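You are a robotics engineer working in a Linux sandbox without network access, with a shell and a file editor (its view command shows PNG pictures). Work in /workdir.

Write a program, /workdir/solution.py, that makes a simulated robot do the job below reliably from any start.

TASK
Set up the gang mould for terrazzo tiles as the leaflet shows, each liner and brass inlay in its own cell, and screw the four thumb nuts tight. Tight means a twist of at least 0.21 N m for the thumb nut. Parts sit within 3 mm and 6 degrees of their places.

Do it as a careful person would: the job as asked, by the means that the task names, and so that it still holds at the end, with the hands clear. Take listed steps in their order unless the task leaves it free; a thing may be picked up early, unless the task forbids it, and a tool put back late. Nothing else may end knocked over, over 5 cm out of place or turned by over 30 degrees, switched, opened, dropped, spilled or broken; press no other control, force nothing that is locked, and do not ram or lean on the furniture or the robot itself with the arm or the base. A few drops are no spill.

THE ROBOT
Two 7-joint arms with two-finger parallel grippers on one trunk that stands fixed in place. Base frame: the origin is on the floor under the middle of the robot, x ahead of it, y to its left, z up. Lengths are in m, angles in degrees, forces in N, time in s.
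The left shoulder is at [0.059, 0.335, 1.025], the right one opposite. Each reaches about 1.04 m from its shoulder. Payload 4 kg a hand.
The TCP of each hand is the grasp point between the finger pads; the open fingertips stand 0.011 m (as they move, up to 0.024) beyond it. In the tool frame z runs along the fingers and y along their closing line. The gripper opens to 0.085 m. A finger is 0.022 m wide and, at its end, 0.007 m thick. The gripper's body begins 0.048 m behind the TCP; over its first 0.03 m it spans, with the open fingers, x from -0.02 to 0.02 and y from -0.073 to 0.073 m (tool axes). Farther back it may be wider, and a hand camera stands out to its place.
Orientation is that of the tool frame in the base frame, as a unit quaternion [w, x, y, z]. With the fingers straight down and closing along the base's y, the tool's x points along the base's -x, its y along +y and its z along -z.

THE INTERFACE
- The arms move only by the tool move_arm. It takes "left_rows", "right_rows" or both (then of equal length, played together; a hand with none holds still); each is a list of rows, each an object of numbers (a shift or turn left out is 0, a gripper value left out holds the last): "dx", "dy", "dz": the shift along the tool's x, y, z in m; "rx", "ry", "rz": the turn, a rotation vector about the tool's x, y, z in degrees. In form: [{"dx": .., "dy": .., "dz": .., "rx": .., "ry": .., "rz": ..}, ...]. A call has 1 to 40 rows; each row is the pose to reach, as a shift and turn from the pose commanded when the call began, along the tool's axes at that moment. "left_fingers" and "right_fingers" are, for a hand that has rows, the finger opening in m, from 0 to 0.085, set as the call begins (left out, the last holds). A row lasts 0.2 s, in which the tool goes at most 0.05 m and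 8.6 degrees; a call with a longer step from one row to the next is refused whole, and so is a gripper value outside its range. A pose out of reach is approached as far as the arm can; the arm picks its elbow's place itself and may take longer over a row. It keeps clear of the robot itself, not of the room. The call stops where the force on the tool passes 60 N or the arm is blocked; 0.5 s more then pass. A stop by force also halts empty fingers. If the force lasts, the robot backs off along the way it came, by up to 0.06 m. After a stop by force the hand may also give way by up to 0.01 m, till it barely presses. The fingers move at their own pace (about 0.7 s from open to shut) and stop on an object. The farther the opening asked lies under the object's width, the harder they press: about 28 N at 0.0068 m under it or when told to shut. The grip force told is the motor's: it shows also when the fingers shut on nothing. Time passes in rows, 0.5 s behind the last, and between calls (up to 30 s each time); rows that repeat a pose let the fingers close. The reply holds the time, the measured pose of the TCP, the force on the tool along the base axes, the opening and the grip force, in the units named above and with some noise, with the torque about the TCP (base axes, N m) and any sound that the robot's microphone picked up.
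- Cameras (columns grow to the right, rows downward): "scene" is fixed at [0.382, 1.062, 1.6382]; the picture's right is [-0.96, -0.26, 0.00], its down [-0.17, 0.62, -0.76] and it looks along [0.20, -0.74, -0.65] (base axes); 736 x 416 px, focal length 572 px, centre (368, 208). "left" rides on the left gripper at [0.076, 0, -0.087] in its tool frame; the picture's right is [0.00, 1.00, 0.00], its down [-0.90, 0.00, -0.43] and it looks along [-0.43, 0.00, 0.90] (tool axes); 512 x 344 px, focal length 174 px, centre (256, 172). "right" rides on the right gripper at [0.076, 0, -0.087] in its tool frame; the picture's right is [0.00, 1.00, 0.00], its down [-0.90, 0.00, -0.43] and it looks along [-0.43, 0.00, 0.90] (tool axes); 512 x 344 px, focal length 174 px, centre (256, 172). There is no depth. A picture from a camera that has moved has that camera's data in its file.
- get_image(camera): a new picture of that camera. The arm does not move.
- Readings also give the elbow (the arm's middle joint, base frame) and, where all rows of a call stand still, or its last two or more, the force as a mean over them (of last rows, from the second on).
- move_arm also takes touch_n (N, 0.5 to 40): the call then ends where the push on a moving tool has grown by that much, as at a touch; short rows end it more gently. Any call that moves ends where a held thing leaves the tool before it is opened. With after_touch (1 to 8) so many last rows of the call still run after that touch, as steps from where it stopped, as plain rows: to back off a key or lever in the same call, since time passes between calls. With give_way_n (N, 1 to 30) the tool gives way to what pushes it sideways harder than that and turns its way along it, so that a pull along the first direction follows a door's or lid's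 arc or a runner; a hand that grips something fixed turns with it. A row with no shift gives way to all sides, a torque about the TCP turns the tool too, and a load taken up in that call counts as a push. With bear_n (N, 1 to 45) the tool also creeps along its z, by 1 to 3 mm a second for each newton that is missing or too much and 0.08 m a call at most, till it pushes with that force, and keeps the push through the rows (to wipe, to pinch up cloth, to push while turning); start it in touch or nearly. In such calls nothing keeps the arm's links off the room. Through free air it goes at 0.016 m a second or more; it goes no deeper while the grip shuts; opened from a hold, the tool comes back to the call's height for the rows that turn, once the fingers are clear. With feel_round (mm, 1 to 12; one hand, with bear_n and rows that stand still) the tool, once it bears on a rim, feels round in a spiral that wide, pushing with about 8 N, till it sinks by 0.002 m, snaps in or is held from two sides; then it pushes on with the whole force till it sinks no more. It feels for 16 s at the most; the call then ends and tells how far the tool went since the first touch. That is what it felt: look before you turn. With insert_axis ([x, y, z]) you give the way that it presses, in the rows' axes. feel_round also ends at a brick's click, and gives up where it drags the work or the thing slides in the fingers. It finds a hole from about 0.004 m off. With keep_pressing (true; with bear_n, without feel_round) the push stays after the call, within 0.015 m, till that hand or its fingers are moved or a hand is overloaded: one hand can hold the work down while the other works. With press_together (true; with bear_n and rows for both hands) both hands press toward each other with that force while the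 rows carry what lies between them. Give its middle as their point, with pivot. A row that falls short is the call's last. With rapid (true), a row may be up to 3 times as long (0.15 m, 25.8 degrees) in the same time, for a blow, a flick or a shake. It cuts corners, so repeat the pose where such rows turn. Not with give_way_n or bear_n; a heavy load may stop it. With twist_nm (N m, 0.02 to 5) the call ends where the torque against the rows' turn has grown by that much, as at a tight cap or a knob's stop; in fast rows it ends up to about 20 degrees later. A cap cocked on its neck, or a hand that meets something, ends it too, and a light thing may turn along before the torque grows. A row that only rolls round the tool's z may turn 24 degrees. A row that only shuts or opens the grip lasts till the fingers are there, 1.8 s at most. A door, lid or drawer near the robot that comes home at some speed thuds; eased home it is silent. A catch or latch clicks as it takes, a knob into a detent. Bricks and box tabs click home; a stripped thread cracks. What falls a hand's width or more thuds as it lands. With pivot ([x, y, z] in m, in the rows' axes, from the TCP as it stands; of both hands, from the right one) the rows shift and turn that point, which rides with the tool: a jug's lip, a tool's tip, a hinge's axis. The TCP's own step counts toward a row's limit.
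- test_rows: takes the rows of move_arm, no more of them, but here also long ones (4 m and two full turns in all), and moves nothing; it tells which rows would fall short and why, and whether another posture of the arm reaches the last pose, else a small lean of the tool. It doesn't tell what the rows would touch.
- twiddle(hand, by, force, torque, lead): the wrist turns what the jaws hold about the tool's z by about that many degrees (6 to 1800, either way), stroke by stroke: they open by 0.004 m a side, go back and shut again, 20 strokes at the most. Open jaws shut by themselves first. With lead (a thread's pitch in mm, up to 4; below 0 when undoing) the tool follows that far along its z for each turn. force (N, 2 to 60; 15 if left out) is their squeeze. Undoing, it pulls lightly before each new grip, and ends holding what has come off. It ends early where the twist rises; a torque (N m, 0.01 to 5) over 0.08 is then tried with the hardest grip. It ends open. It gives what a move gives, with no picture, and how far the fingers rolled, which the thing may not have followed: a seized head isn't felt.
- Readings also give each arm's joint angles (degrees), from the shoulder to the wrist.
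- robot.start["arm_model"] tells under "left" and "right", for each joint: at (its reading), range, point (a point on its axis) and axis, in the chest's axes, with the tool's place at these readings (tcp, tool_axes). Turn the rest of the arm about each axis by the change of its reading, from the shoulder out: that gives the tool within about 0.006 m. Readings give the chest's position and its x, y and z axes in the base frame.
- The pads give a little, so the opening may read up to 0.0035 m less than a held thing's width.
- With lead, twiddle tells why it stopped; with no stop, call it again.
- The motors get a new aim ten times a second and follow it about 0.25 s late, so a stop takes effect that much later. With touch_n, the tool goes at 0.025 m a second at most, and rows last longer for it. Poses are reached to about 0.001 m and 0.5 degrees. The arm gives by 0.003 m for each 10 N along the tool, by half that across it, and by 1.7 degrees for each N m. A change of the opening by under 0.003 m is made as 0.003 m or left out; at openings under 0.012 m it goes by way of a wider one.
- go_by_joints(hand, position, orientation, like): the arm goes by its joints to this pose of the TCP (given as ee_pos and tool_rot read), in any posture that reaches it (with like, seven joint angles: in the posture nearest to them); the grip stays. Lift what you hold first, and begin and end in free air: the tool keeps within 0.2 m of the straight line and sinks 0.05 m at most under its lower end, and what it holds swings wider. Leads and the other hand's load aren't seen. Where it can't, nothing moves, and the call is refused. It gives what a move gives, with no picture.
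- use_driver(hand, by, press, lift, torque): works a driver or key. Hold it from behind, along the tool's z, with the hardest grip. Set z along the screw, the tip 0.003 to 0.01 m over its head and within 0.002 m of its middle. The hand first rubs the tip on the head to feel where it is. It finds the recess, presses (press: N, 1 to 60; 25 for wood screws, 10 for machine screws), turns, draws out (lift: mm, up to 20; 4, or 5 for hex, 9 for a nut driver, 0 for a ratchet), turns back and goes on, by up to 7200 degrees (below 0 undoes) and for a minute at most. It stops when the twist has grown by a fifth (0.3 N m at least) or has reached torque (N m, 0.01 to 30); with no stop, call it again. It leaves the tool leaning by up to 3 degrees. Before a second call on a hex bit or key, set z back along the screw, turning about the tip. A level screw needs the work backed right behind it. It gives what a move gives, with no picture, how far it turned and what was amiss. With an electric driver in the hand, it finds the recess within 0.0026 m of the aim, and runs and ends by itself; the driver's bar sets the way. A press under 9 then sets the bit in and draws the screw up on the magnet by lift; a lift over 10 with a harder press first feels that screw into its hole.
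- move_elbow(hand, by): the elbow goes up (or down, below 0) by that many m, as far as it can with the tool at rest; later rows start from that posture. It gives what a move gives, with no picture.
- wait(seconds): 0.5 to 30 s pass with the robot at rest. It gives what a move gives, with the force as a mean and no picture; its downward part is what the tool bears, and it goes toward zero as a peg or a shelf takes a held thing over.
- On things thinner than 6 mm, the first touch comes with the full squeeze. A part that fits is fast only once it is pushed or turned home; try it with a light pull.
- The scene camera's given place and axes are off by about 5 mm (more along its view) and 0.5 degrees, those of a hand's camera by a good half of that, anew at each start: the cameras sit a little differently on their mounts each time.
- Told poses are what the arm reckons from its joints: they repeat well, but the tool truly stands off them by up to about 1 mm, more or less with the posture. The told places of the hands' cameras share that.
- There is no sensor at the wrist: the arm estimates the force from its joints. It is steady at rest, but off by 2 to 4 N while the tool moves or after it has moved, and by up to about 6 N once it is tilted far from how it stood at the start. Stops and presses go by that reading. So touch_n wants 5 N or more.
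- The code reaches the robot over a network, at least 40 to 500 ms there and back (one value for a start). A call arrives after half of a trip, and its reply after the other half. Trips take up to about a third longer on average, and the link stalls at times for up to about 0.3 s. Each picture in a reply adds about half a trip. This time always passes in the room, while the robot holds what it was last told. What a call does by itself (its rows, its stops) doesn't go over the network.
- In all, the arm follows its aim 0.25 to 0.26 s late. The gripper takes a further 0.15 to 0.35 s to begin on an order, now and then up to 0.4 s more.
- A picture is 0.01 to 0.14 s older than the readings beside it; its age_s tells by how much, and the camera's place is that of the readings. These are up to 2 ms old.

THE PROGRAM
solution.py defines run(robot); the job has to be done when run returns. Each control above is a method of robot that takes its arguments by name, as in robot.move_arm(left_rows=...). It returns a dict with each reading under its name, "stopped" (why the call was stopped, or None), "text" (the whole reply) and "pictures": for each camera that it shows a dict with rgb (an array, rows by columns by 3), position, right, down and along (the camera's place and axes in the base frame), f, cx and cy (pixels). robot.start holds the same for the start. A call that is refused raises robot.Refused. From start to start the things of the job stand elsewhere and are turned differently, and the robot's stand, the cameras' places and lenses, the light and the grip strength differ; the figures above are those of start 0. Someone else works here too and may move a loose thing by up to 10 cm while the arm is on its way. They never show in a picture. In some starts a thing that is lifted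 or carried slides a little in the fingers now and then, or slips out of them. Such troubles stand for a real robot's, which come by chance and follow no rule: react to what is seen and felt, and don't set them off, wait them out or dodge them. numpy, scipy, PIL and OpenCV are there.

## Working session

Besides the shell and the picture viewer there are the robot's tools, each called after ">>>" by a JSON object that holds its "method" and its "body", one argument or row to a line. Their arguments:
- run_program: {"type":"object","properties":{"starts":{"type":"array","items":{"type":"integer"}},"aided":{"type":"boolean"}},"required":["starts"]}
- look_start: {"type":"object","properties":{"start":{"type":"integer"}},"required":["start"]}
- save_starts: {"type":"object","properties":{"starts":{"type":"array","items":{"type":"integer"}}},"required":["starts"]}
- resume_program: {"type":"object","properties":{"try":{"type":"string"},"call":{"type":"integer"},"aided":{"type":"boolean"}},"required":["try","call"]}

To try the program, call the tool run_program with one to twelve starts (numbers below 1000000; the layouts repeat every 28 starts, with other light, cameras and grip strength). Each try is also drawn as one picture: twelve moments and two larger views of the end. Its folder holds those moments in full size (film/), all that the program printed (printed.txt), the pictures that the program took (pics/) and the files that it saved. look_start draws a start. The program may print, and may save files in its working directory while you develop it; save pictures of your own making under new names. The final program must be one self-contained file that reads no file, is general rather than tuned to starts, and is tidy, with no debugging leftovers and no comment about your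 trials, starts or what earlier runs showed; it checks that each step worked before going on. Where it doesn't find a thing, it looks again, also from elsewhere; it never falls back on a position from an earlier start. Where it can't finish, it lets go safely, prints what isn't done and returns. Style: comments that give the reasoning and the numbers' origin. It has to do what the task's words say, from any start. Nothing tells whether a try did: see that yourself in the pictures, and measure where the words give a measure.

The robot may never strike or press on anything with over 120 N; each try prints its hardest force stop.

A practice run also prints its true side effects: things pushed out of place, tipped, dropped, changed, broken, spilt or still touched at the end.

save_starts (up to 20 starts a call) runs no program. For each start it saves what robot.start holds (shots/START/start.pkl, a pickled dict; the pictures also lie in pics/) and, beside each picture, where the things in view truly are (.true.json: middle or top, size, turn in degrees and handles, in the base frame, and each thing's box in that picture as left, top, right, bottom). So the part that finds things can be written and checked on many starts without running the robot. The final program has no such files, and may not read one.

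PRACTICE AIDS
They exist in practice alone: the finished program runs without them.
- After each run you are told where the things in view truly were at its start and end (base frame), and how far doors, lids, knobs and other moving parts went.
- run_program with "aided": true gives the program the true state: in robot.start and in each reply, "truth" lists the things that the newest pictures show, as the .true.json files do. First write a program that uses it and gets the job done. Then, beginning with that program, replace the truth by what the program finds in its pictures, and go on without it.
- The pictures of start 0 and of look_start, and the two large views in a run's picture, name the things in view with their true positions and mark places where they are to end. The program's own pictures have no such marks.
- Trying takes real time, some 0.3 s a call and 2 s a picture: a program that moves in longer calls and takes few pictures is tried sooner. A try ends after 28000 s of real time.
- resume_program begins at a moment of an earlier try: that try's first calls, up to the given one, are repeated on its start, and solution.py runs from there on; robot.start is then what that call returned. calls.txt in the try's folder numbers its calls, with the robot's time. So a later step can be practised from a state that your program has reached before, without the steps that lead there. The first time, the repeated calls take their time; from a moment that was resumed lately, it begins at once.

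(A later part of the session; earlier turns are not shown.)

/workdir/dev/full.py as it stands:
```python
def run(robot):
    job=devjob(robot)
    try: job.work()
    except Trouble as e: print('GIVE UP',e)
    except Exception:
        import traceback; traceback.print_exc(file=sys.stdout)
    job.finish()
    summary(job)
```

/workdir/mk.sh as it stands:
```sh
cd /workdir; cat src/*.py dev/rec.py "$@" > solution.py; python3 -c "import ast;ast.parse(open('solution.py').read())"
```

```bash
cd /workdir && bash mk.sh dev/full.py && cat src/10_geometry.py src/20_models.py src/25_kinds.py
```

```text
import functools
import itertools

import cv2
import numpy as np
from scipy.spatial import ConvexHull
from scipy.spatial.transform import Rotation

MM = 0.001
DEG = np.pi / 180
X, Y, Z = np.eye(3)


# ---------------------------------------------------------------------------
# Poses (4 x 4 matrices)
# ---------------------------------------------------------------------------

def shift(x=0.0, y=0.0, z=0.0):
    pose = np.eye(4)
    pose[:3, 3] = x, y, z
    return pose


def turn(axis, degrees):
    pose = np.eye(4)
    pose[:3, :3] = Rotation.from_rotvec(np.asarray(axis, float) * degrees * DEG).as_matrix()
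    return pose


def flat(x, y, z, yaw):
    return shift(x, y, z) @ turn(Z, yaw)


def inv(pose):
    out = np.eye(4)
    out[:3, :3] = pose[:3, :3].T
    out[:3, 3] = -pose[:3, :3].T @ pose[:3, 3]
    return out


def apply(pose, points):
    return np.asarray(points, float) @ pose[:3, :3].T + pose[:3, 3]


def from_step(step):
    """The pose for a step: a shift in m and a rotation vector in radians."""
    pose = shift(*step[:3])
    pose[:3, :3] = Rotation.from_rotvec(step[3:]).as_matrix()
    return pose


def to_step(pose):
    return np.r_[pose[:3, 3], Rotation.from_matrix(pose[:3, :3]).as_rotvec()]


def apart(a, b):
    """Distance in m and angle in degrees between two poses."""
    step = to_step(inv(a) @ b)
    return np.linalg.norm(step[:3]), np.linalg.norm(step[3:]) / DEG


def yaw_of(pose):
    return np.arctan2(pose[1, 0] - pose[0, 1], pose[0, 0] + pose[1, 1]) / DEG


def tilt_of(pose):
    return np.arccos(np.clip(pose[2, 2], -1, 1)) / DEG


def levelled(pose):
    return flat(*pose[:3, 3], yaw_of(pose))


def raised(pose, height):
    return shift(z=height) @ pose


def wrap(degrees, period=360.0):
    return (degrees + period / 2) % period - period / 2


def unit(v):
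    return v / np.maximum(np.linalg.norm(v, axis=-1, keepdims=True), 1e-12)


# ---------------------------------------------------------------------------
# Shapes: convex solids (what blocks a view or a finger) and edges (what a
# picture shows)
# ---------------------------------------------------------------------------

class Solid:
    """The convex hull of some points."""

    def __init__(self, corners):
        self.corners = np.asarray(corners, float)
        planes = ConvexHull(self.corners).equations
        planes = planes[np.unique(planes.round(6) + 0.0, axis=0, return_index=True)[1]]
        self.normals, self.offsets = planes[:, :3], planes[:, 3]
        self.middle = (self.corners.min(0) + self.corners.max(0)) / 2
        self.radius = np.linalg.norm(self.corners - self.middle, axis=1).max()

    def gap(self, points):
        """How far the points are outside (below zero: inside)."""
        return (points @ self.normals.T + self.offsets).max(-1)

    def hides(self, eye, points, grow):
        """Which sight lines from the eye to the points pass through the solid."""
        start = self.normals @ eye + self.offsets - grow
        slope = (points - eye) @ self.normals.T
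        at = -start / np.where(np.abs(slope) < 1e-12, 1e-12, slope)
        enters = np.where(slope < 0, at, 0.0).max(1)
        leaves = np.where(slope >= 0, at, 1.0).min(1)
        return enters < np.minimum(leaves, 1.0)


def wire(solid, spacing):
    """Points along a solid's edges and diagonals."""
    ends = solid.corners[ConvexHull(solid.corners).simplices]
    shares = np.linspace(0, 1, int(2 * solid.radius / spacing) + 2)[:, None, None, None]
    points = (ends * shares + np.roll(ends, 1, 1) * (1 - shares)).reshape(-1, 3)
    points = np.r_[solid.corners, points]
    return points[np.unique((points / spacing).round(), axis=0, return_index=True)[1]]


def rectangle(length, width, x=0.0, y=0.0):
    return np.array([(-1, -1), (1, -1), (1, 1), (-1, 1)]) * (length / 2, width / 2) + (x, y)


def polygon(radius, corners=24, x=0.0, y=0.0, first=0.0):
    a = first * DEG + np.arange(corners) * 2 * np.pi / corners
    return radius * np.c_[np.cos(a), np.sin(a)] + (x, y)


def prism(outline, low, high):
    return [(x, y, z) for x, y in outline for z in (low, high)]


class Shape:
    """A part's model. It is described in mm and kept in m."""

    SPACING = 1.5  # mm between edge samples: about two pixels from close by

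    def __init__(self):
        self.solids, self.middles, self.radii = [], np.zeros((0, 3)), np.zeros(0)
        # per sample: point, direction, the normals of the two faces that meet
        # there, the length that it stands for, and 1 if it shows only as a contour
        self.samples = np.zeros((0, 14))
        self.vague = []   # the solids that show edges which the model leaves out

    def edge(self, a, b, face_a, face_b, contour=False):
        a, b = np.asarray(a, float), np.asarray(b, float)
        length = np.linalg.norm(b - a)
        count = max(1, int(round(length / self.SPACING)))
        points = a + np.outer((np.arange(count) + 0.5) / count, b - a)
        rest = np.r_[unit(b - a), face_a, face_b, length / count * MM, contour]
        self.samples = np.r_[self.samples, np.c_[points * MM, np.tile(rest, (count, 1))]]

    def rim(self, outline, z, face=Z, inward=False):
        """The edge where walls along an anticlockwise outline meet a level face."""
        for a, b in zip(outline, np.roll(outline, -1, 0)):
            wall = unit(np.array([b[1] - a[1], a[0] - b[0], 0.0]))
            self.edge((*a, z), (*b, z), face, -wall if inward else wall)
        return self

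    def walls(self, outline, low, high, smooth=False):
        """The upright edges of a prism; those of a round one show only as its contour."""
        sides = np.roll(outline, -1, 0) - outline
        normals = unit(np.c_[sides[:, 1], -sides[:, 0], np.zeros(len(sides))])
        for i, corner in enumerate(outline):
            self.edge((*corner, low), (*corner, high), normals[i - 1], normals[i], smooth)
        return self

    def solid(self, outline, low, high):
        return self.lump(prism(outline, low, high))

    def lump(self, corners):
        """A convex solid of which only the room that it takes matters."""
        solid = Solid(np.asarray(corners, float) * MM)
        self.solids.append(solid)
        self.middles, self.radii = np.r_[self.middles, [solid.middle]], np.r_[self.radii, solid.radius]
        return self

    def block(self, outline, low, high, smooth=False):
        self.rim(outline, high).rim(outline, low, -Z).walls(outline, low, high, smooth)
        return self.solid(outline, low, high)

    def hole(self, diameter, x, y, z):
        return self.rim(polygon(diameter / 2, 16, x, y), z, inward=True)

    def join(self, other, pose):
        """Add another shape's edges and solids at a pose."""
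        samples = other.samples.copy()
        samples[:, :12] = (samples[:, :12].reshape(-1, 4, 3) @ pose[:3, :3].T).reshape(-1, 12)
        samples[:, :3] += pose[:3, 3]
        self.samples = np.r_[self.samples, samples]
        for solid in other.solids:
            self.lump(apply(pose, solid.corners) / MM)
        return self


# ---------------------------------------------------------------------------
# The hand
# ---------------------------------------------------------------------------

CAMERA = shift(0.076, 0.0, -0.087) @ turn(Y, -25.45) @ turn(Z, 90)   # in the tool frame
PAD = (22, 37.5)   # mm: width and length of a finger's pad


def tip_ahead(opening):
    """How far the fingertips stand beyond the TCP: they swing on 57.5 mm links."""
    sideways = 0.037 - (0.0854 - opening) / 2
    return 0.011 + np.sqrt(0.0575 ** 2 - sideways ** 2) - 0.044


@functools.cache
def hand_at(opening):
    """The gripper and its camera in the tool frame, at an opening in whole mm."""
    tip, half = tip_ahead(opening * MM) / MM, opening / 2
    hand = Shape().lump(prism(rectangle(40, 76), -80, -52))
    for s in (-1, 1):
        hand.lump(prism(rectangle(22, 7, 0, s * (half + 3.5)), tip - PAD[1], tip))
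        back = [(x, y, tip - z) for x in (-11, 11) for y, z in ((3, 13), (7.5, 13))]
        back += [(x, y, tip - z) for x in (-14, 14) for y, z in ((3, 38), (21, 34), (32, 50), (3, 52))]
        link = [(x, y, tip - z) for x in (-19.5, 19.5) for y, z in ((1, 44), (32, 48))]
        link += [(x, y - half, z) for x in (-19.5, 19.5)
                 for y, z in ((7, -78), (max(68, half + 32), -85))]
        for corners in (back, link):
            hand.lump([(x, s * (half + y), z) for x, y, z in corners])
    hand.in_view = list(hand.solids)
    hand.lump(prism(polygon(39, 12), -300, -82))
    return hand.lump(prism(rectangle(72, 46, 70, 0), -130, -76))


def hand_shape(opening):
    return hand_at(int(round(opening / MM)))


def pad_edges(opening):
    """The edges of the two pads that the hand's camera sees, as measured in its pictures."""
    pads, tip, half = Shape(), tip_ahead(opening) / MM, opening / 2 / MM
    for s in (-1, 1):
        for a, b in (((9.9, 2, -2.6), (9.9, 6.5, -2.6)), ((9.9, 2, -37), (9.9, 6.5, -37)),
                     ((9.9, 7.2, -2.5), (9.9, 7.2, -35.5)), ((9.9, 1.8, -3.5), (9.9, 1.8, -34.5)),
                     ((7, 0.7, 1.05), (-9, 0.7, 1.05)), ((-12.4, 0.7, -4.5), (-12.4, 0.7, -33.5))):
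            pads.edge(*[(x, s * (half + y), tip + z) for x, y, z in (a, b)], X, X)
    return pads.samples


# ---------------------------------------------------------------------------
# The parts. Sizes (mm) are measured in close pictures; every part's frame lies
# in the middle of its foot, with z up.
# ---------------------------------------------------------------------------

PLATE, SIDE, STRAP, LINER, BOSS, INLAY, NUT = 11, 28, 8, 9, 15, 19, 14   # heights
STUD_TOP, PIN_TOP = 55, 36.5
TOP = PLATE + SIDE + STRAP   # where the nuts bear
STUDS = [(x, y) for y in (-50, 50) for x in (-87, 87)]
PITCH = 58              # from cell to cell
PIN_Y, BOSS_Y = 24, -8
BAR = (256, 30.2)       # outline of the sides and the straps
HOLE = 8.5              # diameter of all holes
HUB = 4                 # a nut's teeth begin this far above its foot
CELLS = {"red": -1.5, "blue": -0.5, "green": 0.5, "yellow": 1.5}   # leaflet, pins away
FORMS = {"red": "round", "blue": "square", "yellow": "hexagon"}
BOSSES = {"red": 28.1, "blue": 24.6, "yellow": 26.7}   # widths across the flats


def form(name, width, y=0.0):
    """The outline of a boss or an inlay, by its width across the flats."""
    corners, first = {"round": (24, 0), "square": (4, 45), "hexagon": (6, 30)}[name]
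    return polygon(width / 2 / np.cos(np.pi / corners), corners, 0, y, first)


def base_shape():
    shape = Shape().block(rectangle(279.4, 149.4), 0, PLATE)
    for x, y in STUDS:
        shape.block(polygon(3.7, 12, x, y), PLATE, STUD_TOP, smooth=True)
    for cell in CELLS.values():
        shape.block(polygon(4, 12, cell * PITCH, PIN_Y), PLATE, PIN_TOP, smooth=True)
    return shape


def side_shape():
    """The slots face +y."""
    corners, face, floor = rectangle(*BAR), BAR[1] / 2, 9.5
    slots = [(slot * PITCH + x, y) for slot in (2, 1, 0, -1, -2)
             for x, y in ((4.3, face), (4.3, floor), (-4.3, floor), (-4.3, face))]
    outline = np.r_[corners[:3], slots, corners[3:]]
    shape = Shape().rim(outline, SIDE).rim(outline, 0, -Z).walls(outline, 0, SIDE)
    shape.solid(rectangle(BAR[0], face + floor, 0, (floor - face) / 2), 0, SIDE)
    for low, high in ((-128, -120.3), (-111.7, -62.3), (-53.7, -4.3)):
        for s in (-1, 1):
            shape.solid(rectangle(high - low, BAR[1], s * (low + high) / 2), 0, SIDE)
    for x, _ in STUDS[:2]:
        shape.hole(HOLE, x, 0, SIDE)
    return shape


def strap_shape():
    shape = Shape().block(rectangle(*BAR), 0, STRAP)
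    for x, _ in STUDS[:2]:
        shape.hole(HOLE, x, 0, STRAP)
    return shape


def liner_shape(colour):
    shape = Shape().block(rectangle(48.2, 68.2), 0, LINER).hole(HOLE, 0, PIN_Y, LINER)
    if colour in FORMS:
        return shape.block(form(FORMS[colour], BOSSES[colour], BOSS_Y), LINER, BOSS, colour == "red")
    # Green has rounded ribs instead, whose edges seem to shift with the light.
    shape.vague = shape.solid(rectangle(44, 44, 0, -9), LINER, 11).solids[-1:]
    return shape


def inlay_shape(name):
    outer = {"round": 33.3, "square": 30.4, "hexagon": 32.3}[name]
    shape = Shape().block(form(name, outer), 0, INLAY, name == "round")
    return shape.rim(form(name, outer - 4), INLAY, inward=True)


def divider_shape():
    shape = Shape().block(rectangle(78.8, 7.7), 0, 27).block(rectangle(32.5, 7.7), 27, 41)
    x, _, z = shape.samples[:, :3].T / MM
    shape.samples = shape.samples[(abs(x) > 16.3) | (abs(z - 27) > 0.1)]   # tab and body are flush
    return shape


def nut_shape():
    """A star of twelve teeth on a low hub."""
    teeth, gaps = polygon(15.4, 12), polygon(13.1, 12, first=15)
    star = np.stack([teeth, gaps], 1).reshape(-1, 2)
    shape = Shape().rim(star, NUT).rim(star, HUB, -Z).hole(HOLE, 0, 0, NUT)
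    return shape.solid(polygon(13.5, 12), HUB, NUT).solid(polygon(7, 8), 0, HUB)


class Kind:
    """A sort of part: its model, colour and count, and the turn that leaves it looking the same."""

    def __init__(self, name, shape, colour, count, period):
        self.name, self.shape, self.colour, self.count, self.period = name, shape, colour, count, period
        self.corners = np.concatenate([solid.corners for solid in shape.solids])
        # Points scattered through the body: each must show the part's colour.
        scatter = np.random.default_rng(0).uniform(self.corners.min(0), self.corners.max(0), (900, 3))
        inside = np.min([solid.gap(scatter) for solid in shape.solids], 0) < -1.0 * MM
        self.body = scatter[inside][:40]
        self.size = np.ptp(self.corners, axis=0)
        self.middle = self.size * (0, 0, 0.5)
        self.skin = np.concatenate([wire(solid, self.size.max() / 14) for solid in shape.solids])
        self.rivals = [self]   # the kinds that only a close look tells from this one


BASE = Kind("base", base_shape(), "grey", 1, 360)
SIDES = Kind("slotted side", side_shape(), "white", 2, 360)
STRAPS = Kind("strap", strap_shape(), "grey", 2, 180)
DIVIDERS = Kind("divider", divider_shape(), "grey", 5, 180)
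NUTS = Kind("thumb nut", nut_shape(), "dark", 4, 30)
LINERS = {colour: Kind(colour + " liner", liner_shape(colour), colour, 1, 360) for colour in CELLS}
INLAYS = {colour: Kind(name + " inlay", inlay_shape(name), "brass", 1,
                       {"round": 0, "square": 90, "hexagon": 60}[name])
          for colour, name in FORMS.items()}
for inlay in INLAYS.values():
    inlay.rivals = list(INLAYS.values())

# The boards on which the parts are laid out (taken to reach into the bench, so that a depth
# in them counts from their top). The rack has two battens; each divider stands in a cradle.
TRAY = Kind("board", Shape().solid(rectangle(280, 240), -20, 9), "wood", 1, 180)
LINER_TRAY = Kind("liner board", Shape().solid(rectangle(100, 310), -20, 9), "wood", 1, 180)
RACK = Kind("rack", Shape().solid(rectangle(280, 240), -20, 9).solid(rectangle(11, 228, -52), 9, 17)
            .solid(rectangle(11, 228, 52), 9, 17), "wood", 1, 180)
CRADLE = Kind("cradle", Shape().solid(rectangle(60, 4, 0, 6.5), 0, 8).solid(rectangle(60, 4, 0, -6.5), 0, 8),
              "wood", 5, 180)

TABLE, FRONT = 0.740, 0.502          # the bench's top and its near edge
BOARD = TABLE + 9 * MM               # the top of the boards


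class Thing:
    def __init__(self, kind, pose):
        self.kind, self.pose = kind, pose

    @property
    def middle(self):
        return apply(self.pose, self.kind.middle)


class Room:
    """Everything that a hand could run into."""

    # Behind the parts stand the leaflet, which leans back, and a cloth: hands keep out.
    BACK = Shape().lump([(x + lean, y, z) for x in (915, 1400) for y in (-900, 900)
                         for lean, z in ((0, 785), (100, 1100))])

    def __init__(self, things):
        placed = [(thing.kind.shape, thing.pose) for thing in things] + [(self.BACK, np.eye(4))]
        self.planes, boxes = [], []
        for shape, pose in placed:
            for solid in shape.solids:
                self.planes.append(np.c_[solid.normals, solid.offsets] @ inv(pose))
                corners = apply(pose, solid.corners)
                boxes.append((corners.min(0) - 0.01, corners.max(0) + 0.01))
        self.lows, self.highs = np.swapaxes(boxes, 0, 1)

    def gaps(self, points):
        """How far each point is from the nearest thing, up to 10 mm."""
        shape, points = points.shape[:-1], points.reshape(-1, 3)
        gaps = np.minimum(points[:, 2] - TABLE, 0.01)
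        for i in np.flatnonzero(((self.lows < points.max(0)) & (self.highs > points.min(0))).all(1)):
            near = np.flatnonzero(((points > self.lows[i]) & (points < self.highs[i])).all(1))
            planes = self.planes[i]
            gaps[near] = np.minimum(gaps[near], (points[near] @ planes[:, :3].T + planes[:, 3]).max(1))
        return gaps.reshape(shape)

    def bears(self, kind, pose):
        """Whether a part can rest in this pose: sunk into nothing, and borne on all sides."""
        points = apply(pose, kind.skin)
        gaps = self.gaps(points)
        feet = (points[gaps < 3 * MM, :2] / MM).astype(np.float32)
        if gaps.min() < -4 * MM or not len(feet):
            return False
        middle = apply(pose, kind.middle)[:2] / MM
        return cv2.pointPolygonTest(cv2.convexHull(feet), middle.tolist(), True) > -4
```

```bash
cd /workdir && cat src/30_vision.py src/35_find.py
```

```text
# ---------------------------------------------------------------------------
# Pictures, and fitting a model's edges to them
# ---------------------------------------------------------------------------

# Colours are told apart relative to the bench's wood, which takes out the light and
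# the camera's cast. Each is a box in (red over blue, green over both, brightness),
# all as logarithms; brass is the wall's colour or the dark inside of an inlay.
COLOURS = {
    "wood": [((-0.2, -0.12, -1.2), (0.4, 0.12, 0.5))],
    "white": [((-0.6, -0.2, 0.18), (-0.16, 0.15, 9))],
    "grey": [((-0.7, -0.2, -1.7), (-0.17, 0.15, 0.15))],
    "dark": [((-0.7, -0.3, -9), (-0.15, 0.2, -0.42)), ((-0.7, -0.3, -9), (0.15, 0.2, -1.2))],
    "blue": [((-9, -0.3, -9), (-0.72, 0.2, 9))],
    "green": [((-9, 0.2, -9), (0.15, 9, 9))],
    "red": [((0.25, -9, -9), (9, -0.3, 9))],
    "yellow": [((0.2, 0.13, -0.6), (9, 9, 9))],
    "brass": [((0.42, -0.2, -9), (9, 9, -0.3)), ((-9, -9, -9), (9, 9, -1.9))],
}


class View:
    """One picture of a hand camera, with what is needed to measure in it."""

    def __init__(self, picture, lens, opening):
        self.rgb = np.ascontiguousarray(picture["rgb"], np.uint8)
        self.focal = picture["f"]
        self.centre = np.array([picture["cx"], picture["cy"]]) - 0.5  # pixel middles
        axes = np.column_stack([picture["right"], picture["down"], picture["along"]])
        self.told = shift(*picture["position"])
        self.told[:3, :3] = Rotation.from_matrix(axes).as_matrix()
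        self.tool = self.told @ inv(CAMERA)   # finer than the rounded quaternion
        self.lens, self.opening = lens, opening
        smooth = cv2.GaussianBlur(self.rgb.astype(np.float32), (0, 0), 0.6)
        self.slopes = np.concatenate([cv2.Sobel(smooth, cv2.CV_32F, i, 1 - i, scale=1 / 8)
                                      for i in (1, 0)], 2).astype(np.float16)
        self.size = np.array(self.rgb.shape[1::-1])

    def free(self):
        """The pixels that the hand leaves free; its model is coarse, so it is grown by three."""
        hand = self.outline(hand_shape(self.opening).in_view, self.tool)
        return cv2.dilate(hand, np.ones((7, 7))) == 0

    @property
    def camera(self):
        return self.told @ self.lens.mount

    @property
    def eye(self):
        return self.camera[:3, 3]

    def project(self, points):
        local = apply(inv(self.camera), points)
        return self.focal * local[..., :2] / np.maximum(local[..., 2:], 1e-3) + self.centre

    def on_level(self, pixels, z):
        """Where the sight lines through these pixels meet the height z."""
        flat_rays = (np.asarray(pixels, float) - self.centre) / self.focal
        rays = np.concatenate([flat_rays, np.ones_like(flat_rays[..., :1])], -1)
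        rays = rays @ self.camera[:3, :3].T
        return self.eye + rays * ((z - self.eye[2]) / np.minimum(rays[..., 2:], -1e-3))

    def pick(self, image, pixels, *layer):
        """The image's values at the nearest pixels; zero at and beyond its border."""
        column, row = np.moveaxis(pixels.round().astype(int), -1, 0)
        width, height = self.size
        inside = (column > 2) & (row > 2) & (column < width - 3) & (row < height - 3)
        return image[(*layer, row * inside, column * inside)] * inside

    def outline(self, solids, pose):
        """A mask of the pixels that these solids cover."""
        mask = np.zeros(self.rgb.shape[:2], np.uint8)
        for solid in solids:
            corners = np.clip(self.project(apply(pose, solid.corners)), -5000, 5000)
            cv2.fillConvexPoly(mask, cv2.convexHull(corners.round().astype(np.int32)), 1)
        return mask

    def tones(self):
        red, green, blue = cv2.split(np.log(cv2.GaussianBlur(self.rgb, (0, 0), 0.7) + np.float32(8)))
        return cv2.merge([red - blue, green - (red + blue) / 2, (red + green + blue) / 3])

    def masks(self):
        tones = self.tones() - self.lens.wood
        return {name: sum(cv2.inRange(tones, *box) // 255 for box in boxes) > 0
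                for name, boxes in COLOURS.items()}

    def crests(self):
        """For eight directions: how clear an edge runs through each pixel, from 0 to 255."""
        slopes, layers = self.slopes.astype(np.float32), []
        grid = np.stack(np.meshgrid(*map(np.arange, self.size)), -1).astype(np.float32)
        normals = polygon(1, 16)[:8].astype(np.float32)
        steep = [np.linalg.norm(slopes[..., :3] * x + slopes[..., 3:] * y, axis=-1) for x, y in normals]
        for i, across in enumerate(steep):
            ahead, behind = (cv2.remap(across, grid + s * normals[i], None, cv2.INTER_LINEAR)
                             for s in (1, -1))
            peak = (across >= np.maximum(ahead, behind)) & (across > 1.5 * steep[i - 4])
            layers.append(peak * (across > Matches.FAINT) * across / (across + Matches.CLEAR))
        return (np.array(layers) * 255).astype(np.uint8)

    def ridges(self):
        """The crests, widened by a pixel on each side for a coarse search."""
        return np.array([cv2.add(cv2.dilate(layer, np.ones((3, 3))) // 2, cv2.blur(layer, (3, 3)))
                         for layer in self.crests])

    def ridge_at(self, pixels, normals):
        """How clearly edges with these normals show at the pixels, from 0 to 1."""
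        layer = np.round(np.arctan2(normals[:, 1], normals[:, 0]) / np.pi * 8).astype(int) % 8
        return self.pick(self.ridges, pixels, layer) / 255

    def hidden(self, points, things):
        """Which points lie off the picture, behind the hand or behind (shape, pose) things."""
        hidden, camera = ~self.pick(self.free, self.project(points)), self.eye
        for shape, pose in things:
            back = inv(pose)
            eye, local = apply(back, camera), apply(back, points)
            rays, ways = unit(local - eye), shape.middles - eye
            near = (ways ** 2).sum(1) - (rays @ ways.T) ** 2 < shape.radii ** 2
            for i in np.flatnonzero(near.any(0)):
                some = near[:, i] & ~hidden
                # Shrunk a little, so that a solid does not hide its own edges.
                hidden[some] = shape.solids[i].hides(eye, local[some], -0.25 * MM)
        return hidden

    def edges_of(self, shape, pose, others=()):
        """The samples of a shape's edges that this picture should show."""
        samples = shape.samples
        sight = unit(apply(inv(pose), self.eye) - samples[:, :3])
        a, b = (samples[:, 6:9] * sight).sum(1), (samples[:, 9:12] * sight).sum(1)
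        samples = samples[np.where(samples[:, 13] > 0, a * b < 0, np.maximum(a, b) > 0.03)]
        return samples[~self.hidden(apply(pose, samples[:, :3]), [(shape, pose), *others])]

    def lay(self, samples, pose):
        """Pixel, normal and length in pixels of edge samples."""
        pixels = self.project(apply(pose, samples[:, :3]))
        ahead = self.project(apply(pose, samples[:, :3] + samples[:, 3:6] * samples[:, 12:13]))
        along = ahead - pixels
        return pixels, unit(along)[:, ::-1] * (1, -1), np.linalg.norm(along, axis=1)

    def contrast(self, pixels, normals):
        """The change of colour per pixel across an edge, and that along it."""
        low = np.clip(pixels.min((0, 1)).astype(int) - 2, 0, self.size - 4)
        high = np.maximum(pixels.max((0, 1)).astype(int) + 4, low + 4)
        slopes = self.slopes[low[1]:high[1], low[0]:high[0]].astype(np.float32)
        where = (pixels - low).astype(np.float32)
        dx, dy = (cv2.remap(slopes[..., i:i + 3], where, None, cv2.INTER_CUBIC) for i in (0, 3))
        nx, ny = normals[..., :1], normals[..., 1:]
        across = np.linalg.norm(dx * nx + dy * ny, axis=-1)
        along = np.linalg.norm(dx * ny - dy * nx, axis=-1)
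        return across, along


class Lens:
    """What is learnt about one camera: its true pose, seen from its told one, and its cast."""

    def __init__(self):
        self.mount, self.wood = np.eye(4), None

    def learn_wood(self, views):
        """Bare wood is the commonest warm, fairly bright tone in pictures of the bench."""
        tones = np.concatenate([view.tones()[:170:3, 130:380:3].reshape(-1, 3) for view in views])
        warm = (tones[:, 0] > 0.12) & (tones[:, 0] < 0.8) & (np.abs(tones[:, 1]) < 0.15)
        bright = tones[:, 2] > np.percentile(tones[warm, 2], 15)
        self.wood = np.median(tones[warm & bright], 0)


class Matches:
    """The edges that a picture shows near a model's edges, up to three for each sample."""

    STEP = 0.5      # pixels between the points of a profile
    FAINT = 3.0     # grey levels per pixel: about what grain and wood figure give
    CLEAR = 10.0    # an edge of this contrast counts half

    def __init__(self, view, samples, pose, reach):
        self.view, self.samples = view, samples
        self.pixels, self.normals, length = view.lay(samples, pose)
        self.length = np.minimum(length, 3.0)
        offsets = np.arange(-reach - self.STEP, reach + 1.5 * self.STEP, self.STEP)
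        normals = self.normals[:, None]
        across, along = view.contrast(self.pixels[:, None] + normals * offsets[:, None], normals)
        before, here, after = across[:, :-2], across[:, 1:-1], across[:, 2:]
        peak = (here > before) & (here >= after) & (here > self.FAINT)
        peak &= here > 1.5 * along[:, 1:-1]
        where = offsets[1:-1] + self.STEP * 0.5 * (before - after) / np.minimum(
            before - 2 * here + after, -1e-6)
        strength = np.where(peak, here / (here + self.CLEAR), 0.0)
        best = np.argsort(-strength, axis=1)[:, :3]
        self.strength = np.take_along_axis(strength, best, 1)
        self.offset = np.take_along_axis(np.where(peak, where, 0.0), best, 1)

    def errors(self, pose, scale):
        """Points, their misses in pixels, and weights that fade out beyond the scale."""
        points = apply(pose, self.samples[:, :3])
        moved = ((self.view.project(points) - self.pixels) * self.normals).sum(1)
        miss = moved[:, None] - self.offset
        weight = self.strength * np.exp(-0.5 * (miss / scale) ** 2)
        rows, best = np.arange(len(miss)), weight.argmax(1)
        return points, miss[rows, best], weight[rows, best] * self.length

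    def gradient(self, points):
        """How each miss changes as its point moves in the room."""
        local = apply(inv(self.view.camera), points)
        depth = local[:, 2:]
        outward = (self.normals * local[:, :2]).sum(1, keepdims=True) / depth
        return (np.c_[self.normals, -outward] * self.view.focal / depth) @ self.view.camera[:3, :3].T


def lever(points, gradient, frame):
    """Change of the misses with a small step of the points in the given frame."""
    local, pull = apply(inv(frame), points), gradient @ frame[:3, :3]
    return np.c_[pull, np.cross(local, pull)]


def spread(x, y, z, rx, ry, rz):
    """Standard deviations of a pose along and about its own axes, from mm and degrees."""
    return np.array([x * MM, y * MM, z * MM, rx * DEG, ry * DEG, rz * DEG])


# Neighbouring samples of an edge err together, so a pixel of edge tells far less
# than its own scatter suggests; this weighs the picture against what is known.
PIXEL_NOISE = 1.0


class Fit:
    """A pose with the share of the model's visible edge length that the pictures confirm."""

    def __init__(self, pose, support=0.0, length=0.0):
        self.pose, self.support, self.length = pose, support, length


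def fit_shape(shape, start, views, loose, others=(), reaches=(6, 3, 2), axes=np.eye(4)):
    """Fit a pose to the pictures, within the deviations `loose` along the shape's `axes`."""
    pose, matches = start, []
    for reach in reaches:
        seen = [(view, view.edges_of(shape, pose, others)) for view in views]
        matches = [Matches(view, samples, pose, reach) for view, samples in seen if len(samples)]
        for scale in np.array([0.6, 0.45, 0.3, 0.3]) * reach:
            normal = np.diag(loose ** -2.0)
            pull = -to_step(inv(start @ axes) @ pose @ axes) / loose ** 2
            for match in matches:
                points, miss, weight = match.errors(pose, scale)
                rate = lever(points, match.gradient(points), pose @ axes)
                weight = weight / max(PIXEL_NOISE, scale) ** 2
                normal = normal + rate.T @ (rate * weight[:, None])
                pull = pull - rate.T @ (miss * weight)
            pose = pose @ axes @ from_step(np.linalg.solve(normal, pull)) @ inv(axes)
    length = sum(match.length.sum() for match in matches)
    support = sum(match.errors(pose, 0.7)[2].sum() for match in matches)
    return Fit(pose, support / max(length, 1.0), length)


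def fit_mount(views):
    """Find the camera's true place on its mount from where it sees the open finger pads."""
    lens, prior = views[0].lens, spread(1.6, 1.6, 3, 0.2, 0.2, 0.2) ** -2.0   # its usual error
    # The pads have parallel edges a few pixels apart, so all likely shifts are tried first.
    steps = np.arange(-7, 7.1, 0.7) * MM
    offsets, score = np.array(list(itertools.product(steps, steps, 1.5 * steps[::2]))), 0.0
    for view in views:
        samples = pad_edges(view.opening)
        points = apply(view.tool, samples[:, :3]) - (offsets @ view.told[:3, :3].T)[:, None]
        score += view.ridge_at(view.project(points), view.lay(samples, view.tool)[1]).mean(1)
    lens.mount = shift(*offsets[score.argmax()])
    for reach in (2, 1.5, 1.5):
        matches = [Matches(view, pad_edges(view.opening), view.tool, reach) for view in views]
        for scale in np.array([0.6, 0.45, 0.3, 0.3]) * reach:
            normal, pull = np.diag(prior), -prior * to_step(lens.mount)
            for match in matches:
                points, miss, weight = match.errors(match.view.tool, scale)
                rate = -lever(points, match.gradient(points), match.view.camera)
                weight = weight / max(PIXEL_NOISE, scale) ** 2
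                normal = normal + rate.T @ (rate * weight[:, None])
                pull = pull - rate.T @ (miss * weight)
            lens.mount = lens.mount @ from_step(np.linalg.solve(normal, pull))


# ---------------------------------------------------------------------------
# Finding parts: colour says where to try, the edges say what lies there and how
# ---------------------------------------------------------------------------

LEVELS = (TABLE, BOARD, BOARD + 8 * MM)   # the third is the rack's battens
BENCH = np.array([(0.49, -0.72), (0.95, 0.76)])   # the part of it that the hands can reach
CELL = 2 * MM                        # grid of the colour maps
FOUND = 0.14                         # least merit of a true find
HABIT = 1.15                         # how much better a new reading must fit than the old one


def level_grid(area, z):
    xs, ys = (np.arange(low, high, CELL) for low, high in area.T)
    return np.stack([*np.meshgrid(xs, ys), np.full((len(ys), len(xs)), z)], -1)


def nearness(view, points):
    """Near pictures count most: they are the sharpest and show the least sheen."""
    return ((points - view.eye) ** 2).sum(-1) ** -3


def colour_map(colour, views, area, z):
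    """For each place at height z, the share of the pictures that show this colour there."""
    points = level_grid(area, z)
    hits, total = np.zeros((2, *points.shape[:2]), np.float32)
    for view in views:
        pixels = view.project(points)
        weight = view.pick(view.free, pixels) * nearness(view, points)
        hits += weight * view.pick(view.masks[colour], pixels)
        total += weight
    return hits / np.maximum(total, 1.0), points


def footprint(kind, yaw):
    """A filter that answers 1 to a patch with the kind's outline and nothing around it."""
    half = int(np.hypot(*kind.size[:2]) / 2 / CELL) + 6
    corners = apply(turn(Z, yaw), kind.corners)[:, :2] / CELL + half
    inside = np.zeros((2 * half + 1,) * 2, np.uint8)
    cv2.fillConvexPoly(inside, cv2.convexHull(corners.round().astype(np.int32)), 1)
    ring = cv2.dilate(inside, np.ones((11, 11))) - cv2.dilate(inside, np.ones((3, 3)))
    return (inside / inside.sum() - 0.7 * ring / ring.sum()).astype(np.float32)


def guesses(kind, views, area, count, taken=()):
    """Level poses at which the kind's colour fills its outline, best first."""
    oblong = kind.size[:2].max() > 1.3 * kind.size[:2].min()
    yaws = np.arange(0, 180, max(3.0, 0.6 / kind.size[:2].max())) if oblong else [0.0]
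    top = PLATE * MM if kind is BASE else kind.size[2] * (1.0 if kind.size[0] > 0.2 else 0.7)
    levels = [TABLE] if kind is BASE else LEVELS[::2] if kind.size[0] > 0.2 else [BOARD]
    peaks = None
    for level in levels:
        seen, points = colour_map(kind.colour, views, area, level + top)
        for other, pose in taken:
            local = apply(inv(pose), points)[..., :2]
            seen[(np.abs(local) < other.size[:2] / 2 + 2 * MM).all(-1)] = 0
        for yaw in yaws:
            score = cv2.filter2D(seen, -1, footprint(kind, yaw), borderType=cv2.BORDER_CONSTANT)
            layer = np.stack([score, np.full_like(score, yaw), np.full_like(score, level)], -1)
            peaks = layer if peaks is None else np.where(layer[..., :1] > peaks[..., :1], layer, peaks)
    poses = []
    while len(poses) < count and peaks[..., 0].max() > 0.25:
        at = np.unravel_index(peaks[..., 0].argmax(), seen.shape)
        poses.append(flat(*points[at][:2], peaks[at][2], peaks[at][1]))
        local = apply(inv(poses[-1]), points)[..., :2]
        peaks[(np.abs(local) < 0.7 * kind.size[:2] + 3 * MM).all(-1), 0] = 0
    return poses


def best_views(kind, pose, views, count):
    """The pictures that show the most of a part's edges; of one hand, as the two differ a little."""
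    lengths = [view.lay(view.edges_of(kind.shape, pose), pose)[2].sum() for view in views]
    good = [views[i] for i in np.argsort(lengths)[::-1] if lengths[i] > 0.12 * max(lengths)]
    return [view for view in good if view.lens is good[0].lens][:count]


def merit(kind, fit, views, others):
    """A fit's support, lowered where the pictures show other colours or edges within its outline."""
    sums = np.array([1, 1, 1.5e5, 2e5])   # as if ten pixels of edge had been seen, for parts that are hemmed in
    for view in views:
        outline = view.outline(kind.shape.solids, fit.pose)
        free = view.free & (view.outline(kind.shape.vague, fit.pose) == 0)
        for shape, pose in others:
            if pose[2, 3] + shape.middles[:, 2].max() > fit.pose[2, 3]:
                free &= (view.outline(shape.solids, pose) == 0)
        drawn = np.zeros_like(outline)
        samples = view.edges_of(kind.shape, fit.pose, others)
        for share in np.linspace(-0.5, 0.5, 5):
            points = samples[:, :3] + share * samples[:, 3:6] * samples[:, 12:13]
            column, row = view.project(apply(fit.pose, points)).round().astype(int).clip(0, view.size - 1).T
            drawn[row, column] = 1
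        covered, near = (outline > 0) & view.free, (cv2.dilate(outline, np.ones((7, 7))) > 0) & free
        edges, explained = view.crests[:, near].max(0) ** 2.0, cv2.dilate(drawn, np.ones((3, 3)))[near]
        sums += (view.masks[kind.colour][covered].sum(), covered.sum(), edges @ explained, edges.sum())
    return fit.support * min(1.0, 0.2 + sums[0] / sums[1]) * sums[2] / sums[3]


def attitudes(kind, guess):
    """The ways in which a part may lie at a guessed place, in groups of like poses."""
    long = kind.size[0] > 0.1
    if kind.period < 180:
        yaws = np.arange(0, max(kind.period, 1), 10)
    else:
        yaws = [flip + off * (1.5 if long else 4) for flip in range(0, kind.period, 180)
                for off in range(-2, 3)]
    middle = apply(guess, kind.middle)
    turns = [turn(Z, yaw_of(guess) + yaw) for yaw in yaws]
    for level in {BASE: [TABLE], DIVIDERS: [BOARD]}.get(kind, LEVELS[::2] if long else LEVELS[:2]):
        yield [shift(*middle[:2], level) @ spin for spin in turns]
    if kind in (SIDES, STRAPS):   # a bar that lies off centre tips over one of the rack's battens
        yield [shift(*middle[:2], LEVELS[2]) @ spin @ turn(Y, lean) for lean in (-5, 5) for spin in turns]
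    # A small part may lean, with its low edge on the bench and its foot on a board's edge.
    for lean in () if kind.size[0] > 0.07 else (13,) if kind.size[0] > 0.04 else (19, 30, 42):
        poses = [shift(*middle[:2]) @ turn(axis, lean) @ shift(*-kind.middle) @ spin
                 for axis in (X, -X, Y, -Y) for spin in turns]
        yield [raised(pose, TABLE - apply(pose, kind.corners)[:, 2].min()) for pose in poses]


def lattice(first, second, reach=(9, 9)):
    """Shifts along two directions, 1.5 mm apart, up to so many mm."""
    steps = [np.arange(-far, far + 0.1, 1.5) * MM for far in reach]
    return np.array(list(itertools.product(*steps))) @ [first, second]


def sweep(kind, poses, offsets, views, others):
    """The poses, each at its best offset by the edges and the colour under the model, best first."""
    scores = []
    for pose in poses:
        edges, colour, lengths = np.zeros(len(offsets)), 0.0, 1e-6
        for view in views:
            samples = view.edges_of(kind.shape, pose, others)
            if not len(samples):
                continue
            _, normals, length = view.lay(samples, pose)
            count = 150 if kind.size[0] > 0.1 else 70
            some = np.linspace(0, len(samples) - 1, count).astype(int)
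            pixels = view.project(apply(pose, np.r_[samples[some, :3], kind.body]) + offsets[:, None])
            free = view.pick(view.free, pixels)
            ridges = view.ridge_at(pixels[:, :count], normals[some]) * free[:, :count]
            hits = view.pick(view.masks[kind.colour], pixels[:, count:]) * free[:, count:]
            edges += length.sum() * ridges.mean(1)
            colour += length.sum() * hits.sum(1) / np.maximum(free[:, count:].sum(1), 1)
            lengths += length.sum()
        scores.append(edges / lengths * (0.3 + colour / lengths))
    return [shift(*offsets[scores[i].argmax()]) @ poses[i] for i in np.argsort(-np.max(scores, 1))]


def settle(kind, start, views, others, room, height):
    """Fit a resting part from a start; `height` (mm) is the doubt about its level. Gives merit and pose."""
    level, spin = tilt_of(start) < 1, 6 if kind.period else 0.01
    loose = spread(3, 3, height, 0.05, 0.05, spin) if level else spread(3, 3, 1.5, 6, 6, spin)
    fit = fit_shape(kind.shape, start, views, loose, others, (3, 2, 1.5))
    score, pose = merit(kind, fit, views, others), fit.pose
    if not level:   # a leaning fit has more freedom to match by chance
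        score *= 0.93 if tilt_of(pose) > 0.55 * tilt_of(start) else 0.0
    # Depth is what pictures tell worst: slide along the sight line till the lowest corner is on a level.
    pose = levelled(pose) if level else pose
    sight, low = pose[:3, 3] - views[0].eye, apply(pose, kind.corners)[:, 2].min()
    rise = min(np.r_[LEVELS, apply(start, kind.corners)[:, 2].min()] - low, key=abs)
    pose = shift(*sight * rise / sight[2]) @ pose
    return score * (0.6 if room and not room.bears(kind, pose) else 1.0), pose


def best(finds):
    return max(finds, key=lambda find: find[0])


def identify(kind, guess, views, others, room):
    """The best pose of a kind of part near a guessed one, with its merit."""
    views, finds = best_views(kind, guess, views, 3), [(0.0, guess)]
    for poses in attitudes(kind, guess) if views else ():
        finds += [settle(kind, pose, views, others, room, 1.0)
                  for pose in sweep(kind, poses, lattice(X, Y), views, others)[:2]]
    return best(finds)


def follow_up(kind, pose, view, others, room):
    """A resting part's pose in a new picture. A bar moved along itself looks much the same."""
    offsets = lattice(*levelled(pose)[:3, :2].T, (105 if kind.size[0] > 0.1 else 9, 9))
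    score, near = settle(kind, pose, [view], others, room, 0.3)
    swept = sweep(kind, [pose], offsets, [view], others)[0]
    return best([(score * HABIT, near), settle(kind, swept, [view], others, room, 0.3)])


def find_board(kind, load, views):
    """The pose of the board under these points: its rim is a step up in the wood's brightness."""
    reach = kind.size[:2] + 0.02
    points = level_grid(np.array([load.mean(0)[:2] - reach, load.mean(0)[:2] + reach]), BOARD)
    steps, total = np.zeros((2, 2, *points.shape[:2]), np.float32)
    for view in views:
        pixels, tones = view.project(points), view.tones() - view.lens.wood
        wood = view.free & (cv2.inRange(tones, *COLOURS["wood"][0]) > 0)
        bright = view.pick(tones[..., 2], pixels)
        weight = view.pick(wood, pixels) * nearness(view, points)
        for axis in (0, 1):
            both = np.minimum(np.roll(weight, 1, 1 - axis), np.roll(weight, -1, 1 - axis))
            step = np.roll(bright, -1, 1 - axis) - np.roll(bright, 1, 1 - axis)
            steps[axis] += both * np.clip(step, -0.15, 0.15)
            total[axis] += both
    steps /= np.maximum(total, 1.0)
    finds = []
    half = int(np.hypot(*kind.size[:2]) / 2 / CELL) + 2
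    for yaw in np.arange(-8, 8.1, 0.7):
        corners = apply(turn(Z, yaw), np.c_[rectangle(*kind.size[:2]), np.zeros(4)])[:, :2]
        score = 0.0
        for i, (axis, sign) in enumerate(((1, 1), (0, -1), (1, -1), (0, 1))):
            line = np.zeros((2 * half + 1,) * 2, np.uint8)
            ends = ((corners[[i, (i + 1) % 4]] / CELL + half) * 16).round().astype(int)
            cv2.line(line, *map(tuple, ends.tolist()), 255, 1, cv2.LINE_AA, 4)
            edge = cv2.filter2D(sign * steps[axis], -1, line / np.float32(line.sum()))
            score = score + np.sqrt(np.maximum(edge, 0))   # four fair edges beat one strong one
        for point in load:
            local = apply(turn(Z, -yaw), point - points)[..., :2]
            score += 0.3 / len(load) * (np.abs(local) < kind.size[:2] / 2 + 0.015).all(-1)
        score[points[..., 0] - kind.size[0] / 2 < FRONT + 0.015] = 0   # not the bench's own edge
        at = np.unravel_index(score.argmax(), score.shape)
        finds.append((score[at], flat(*points[at][:2], TABLE, yaw)))
    return best(finds)[1]
```

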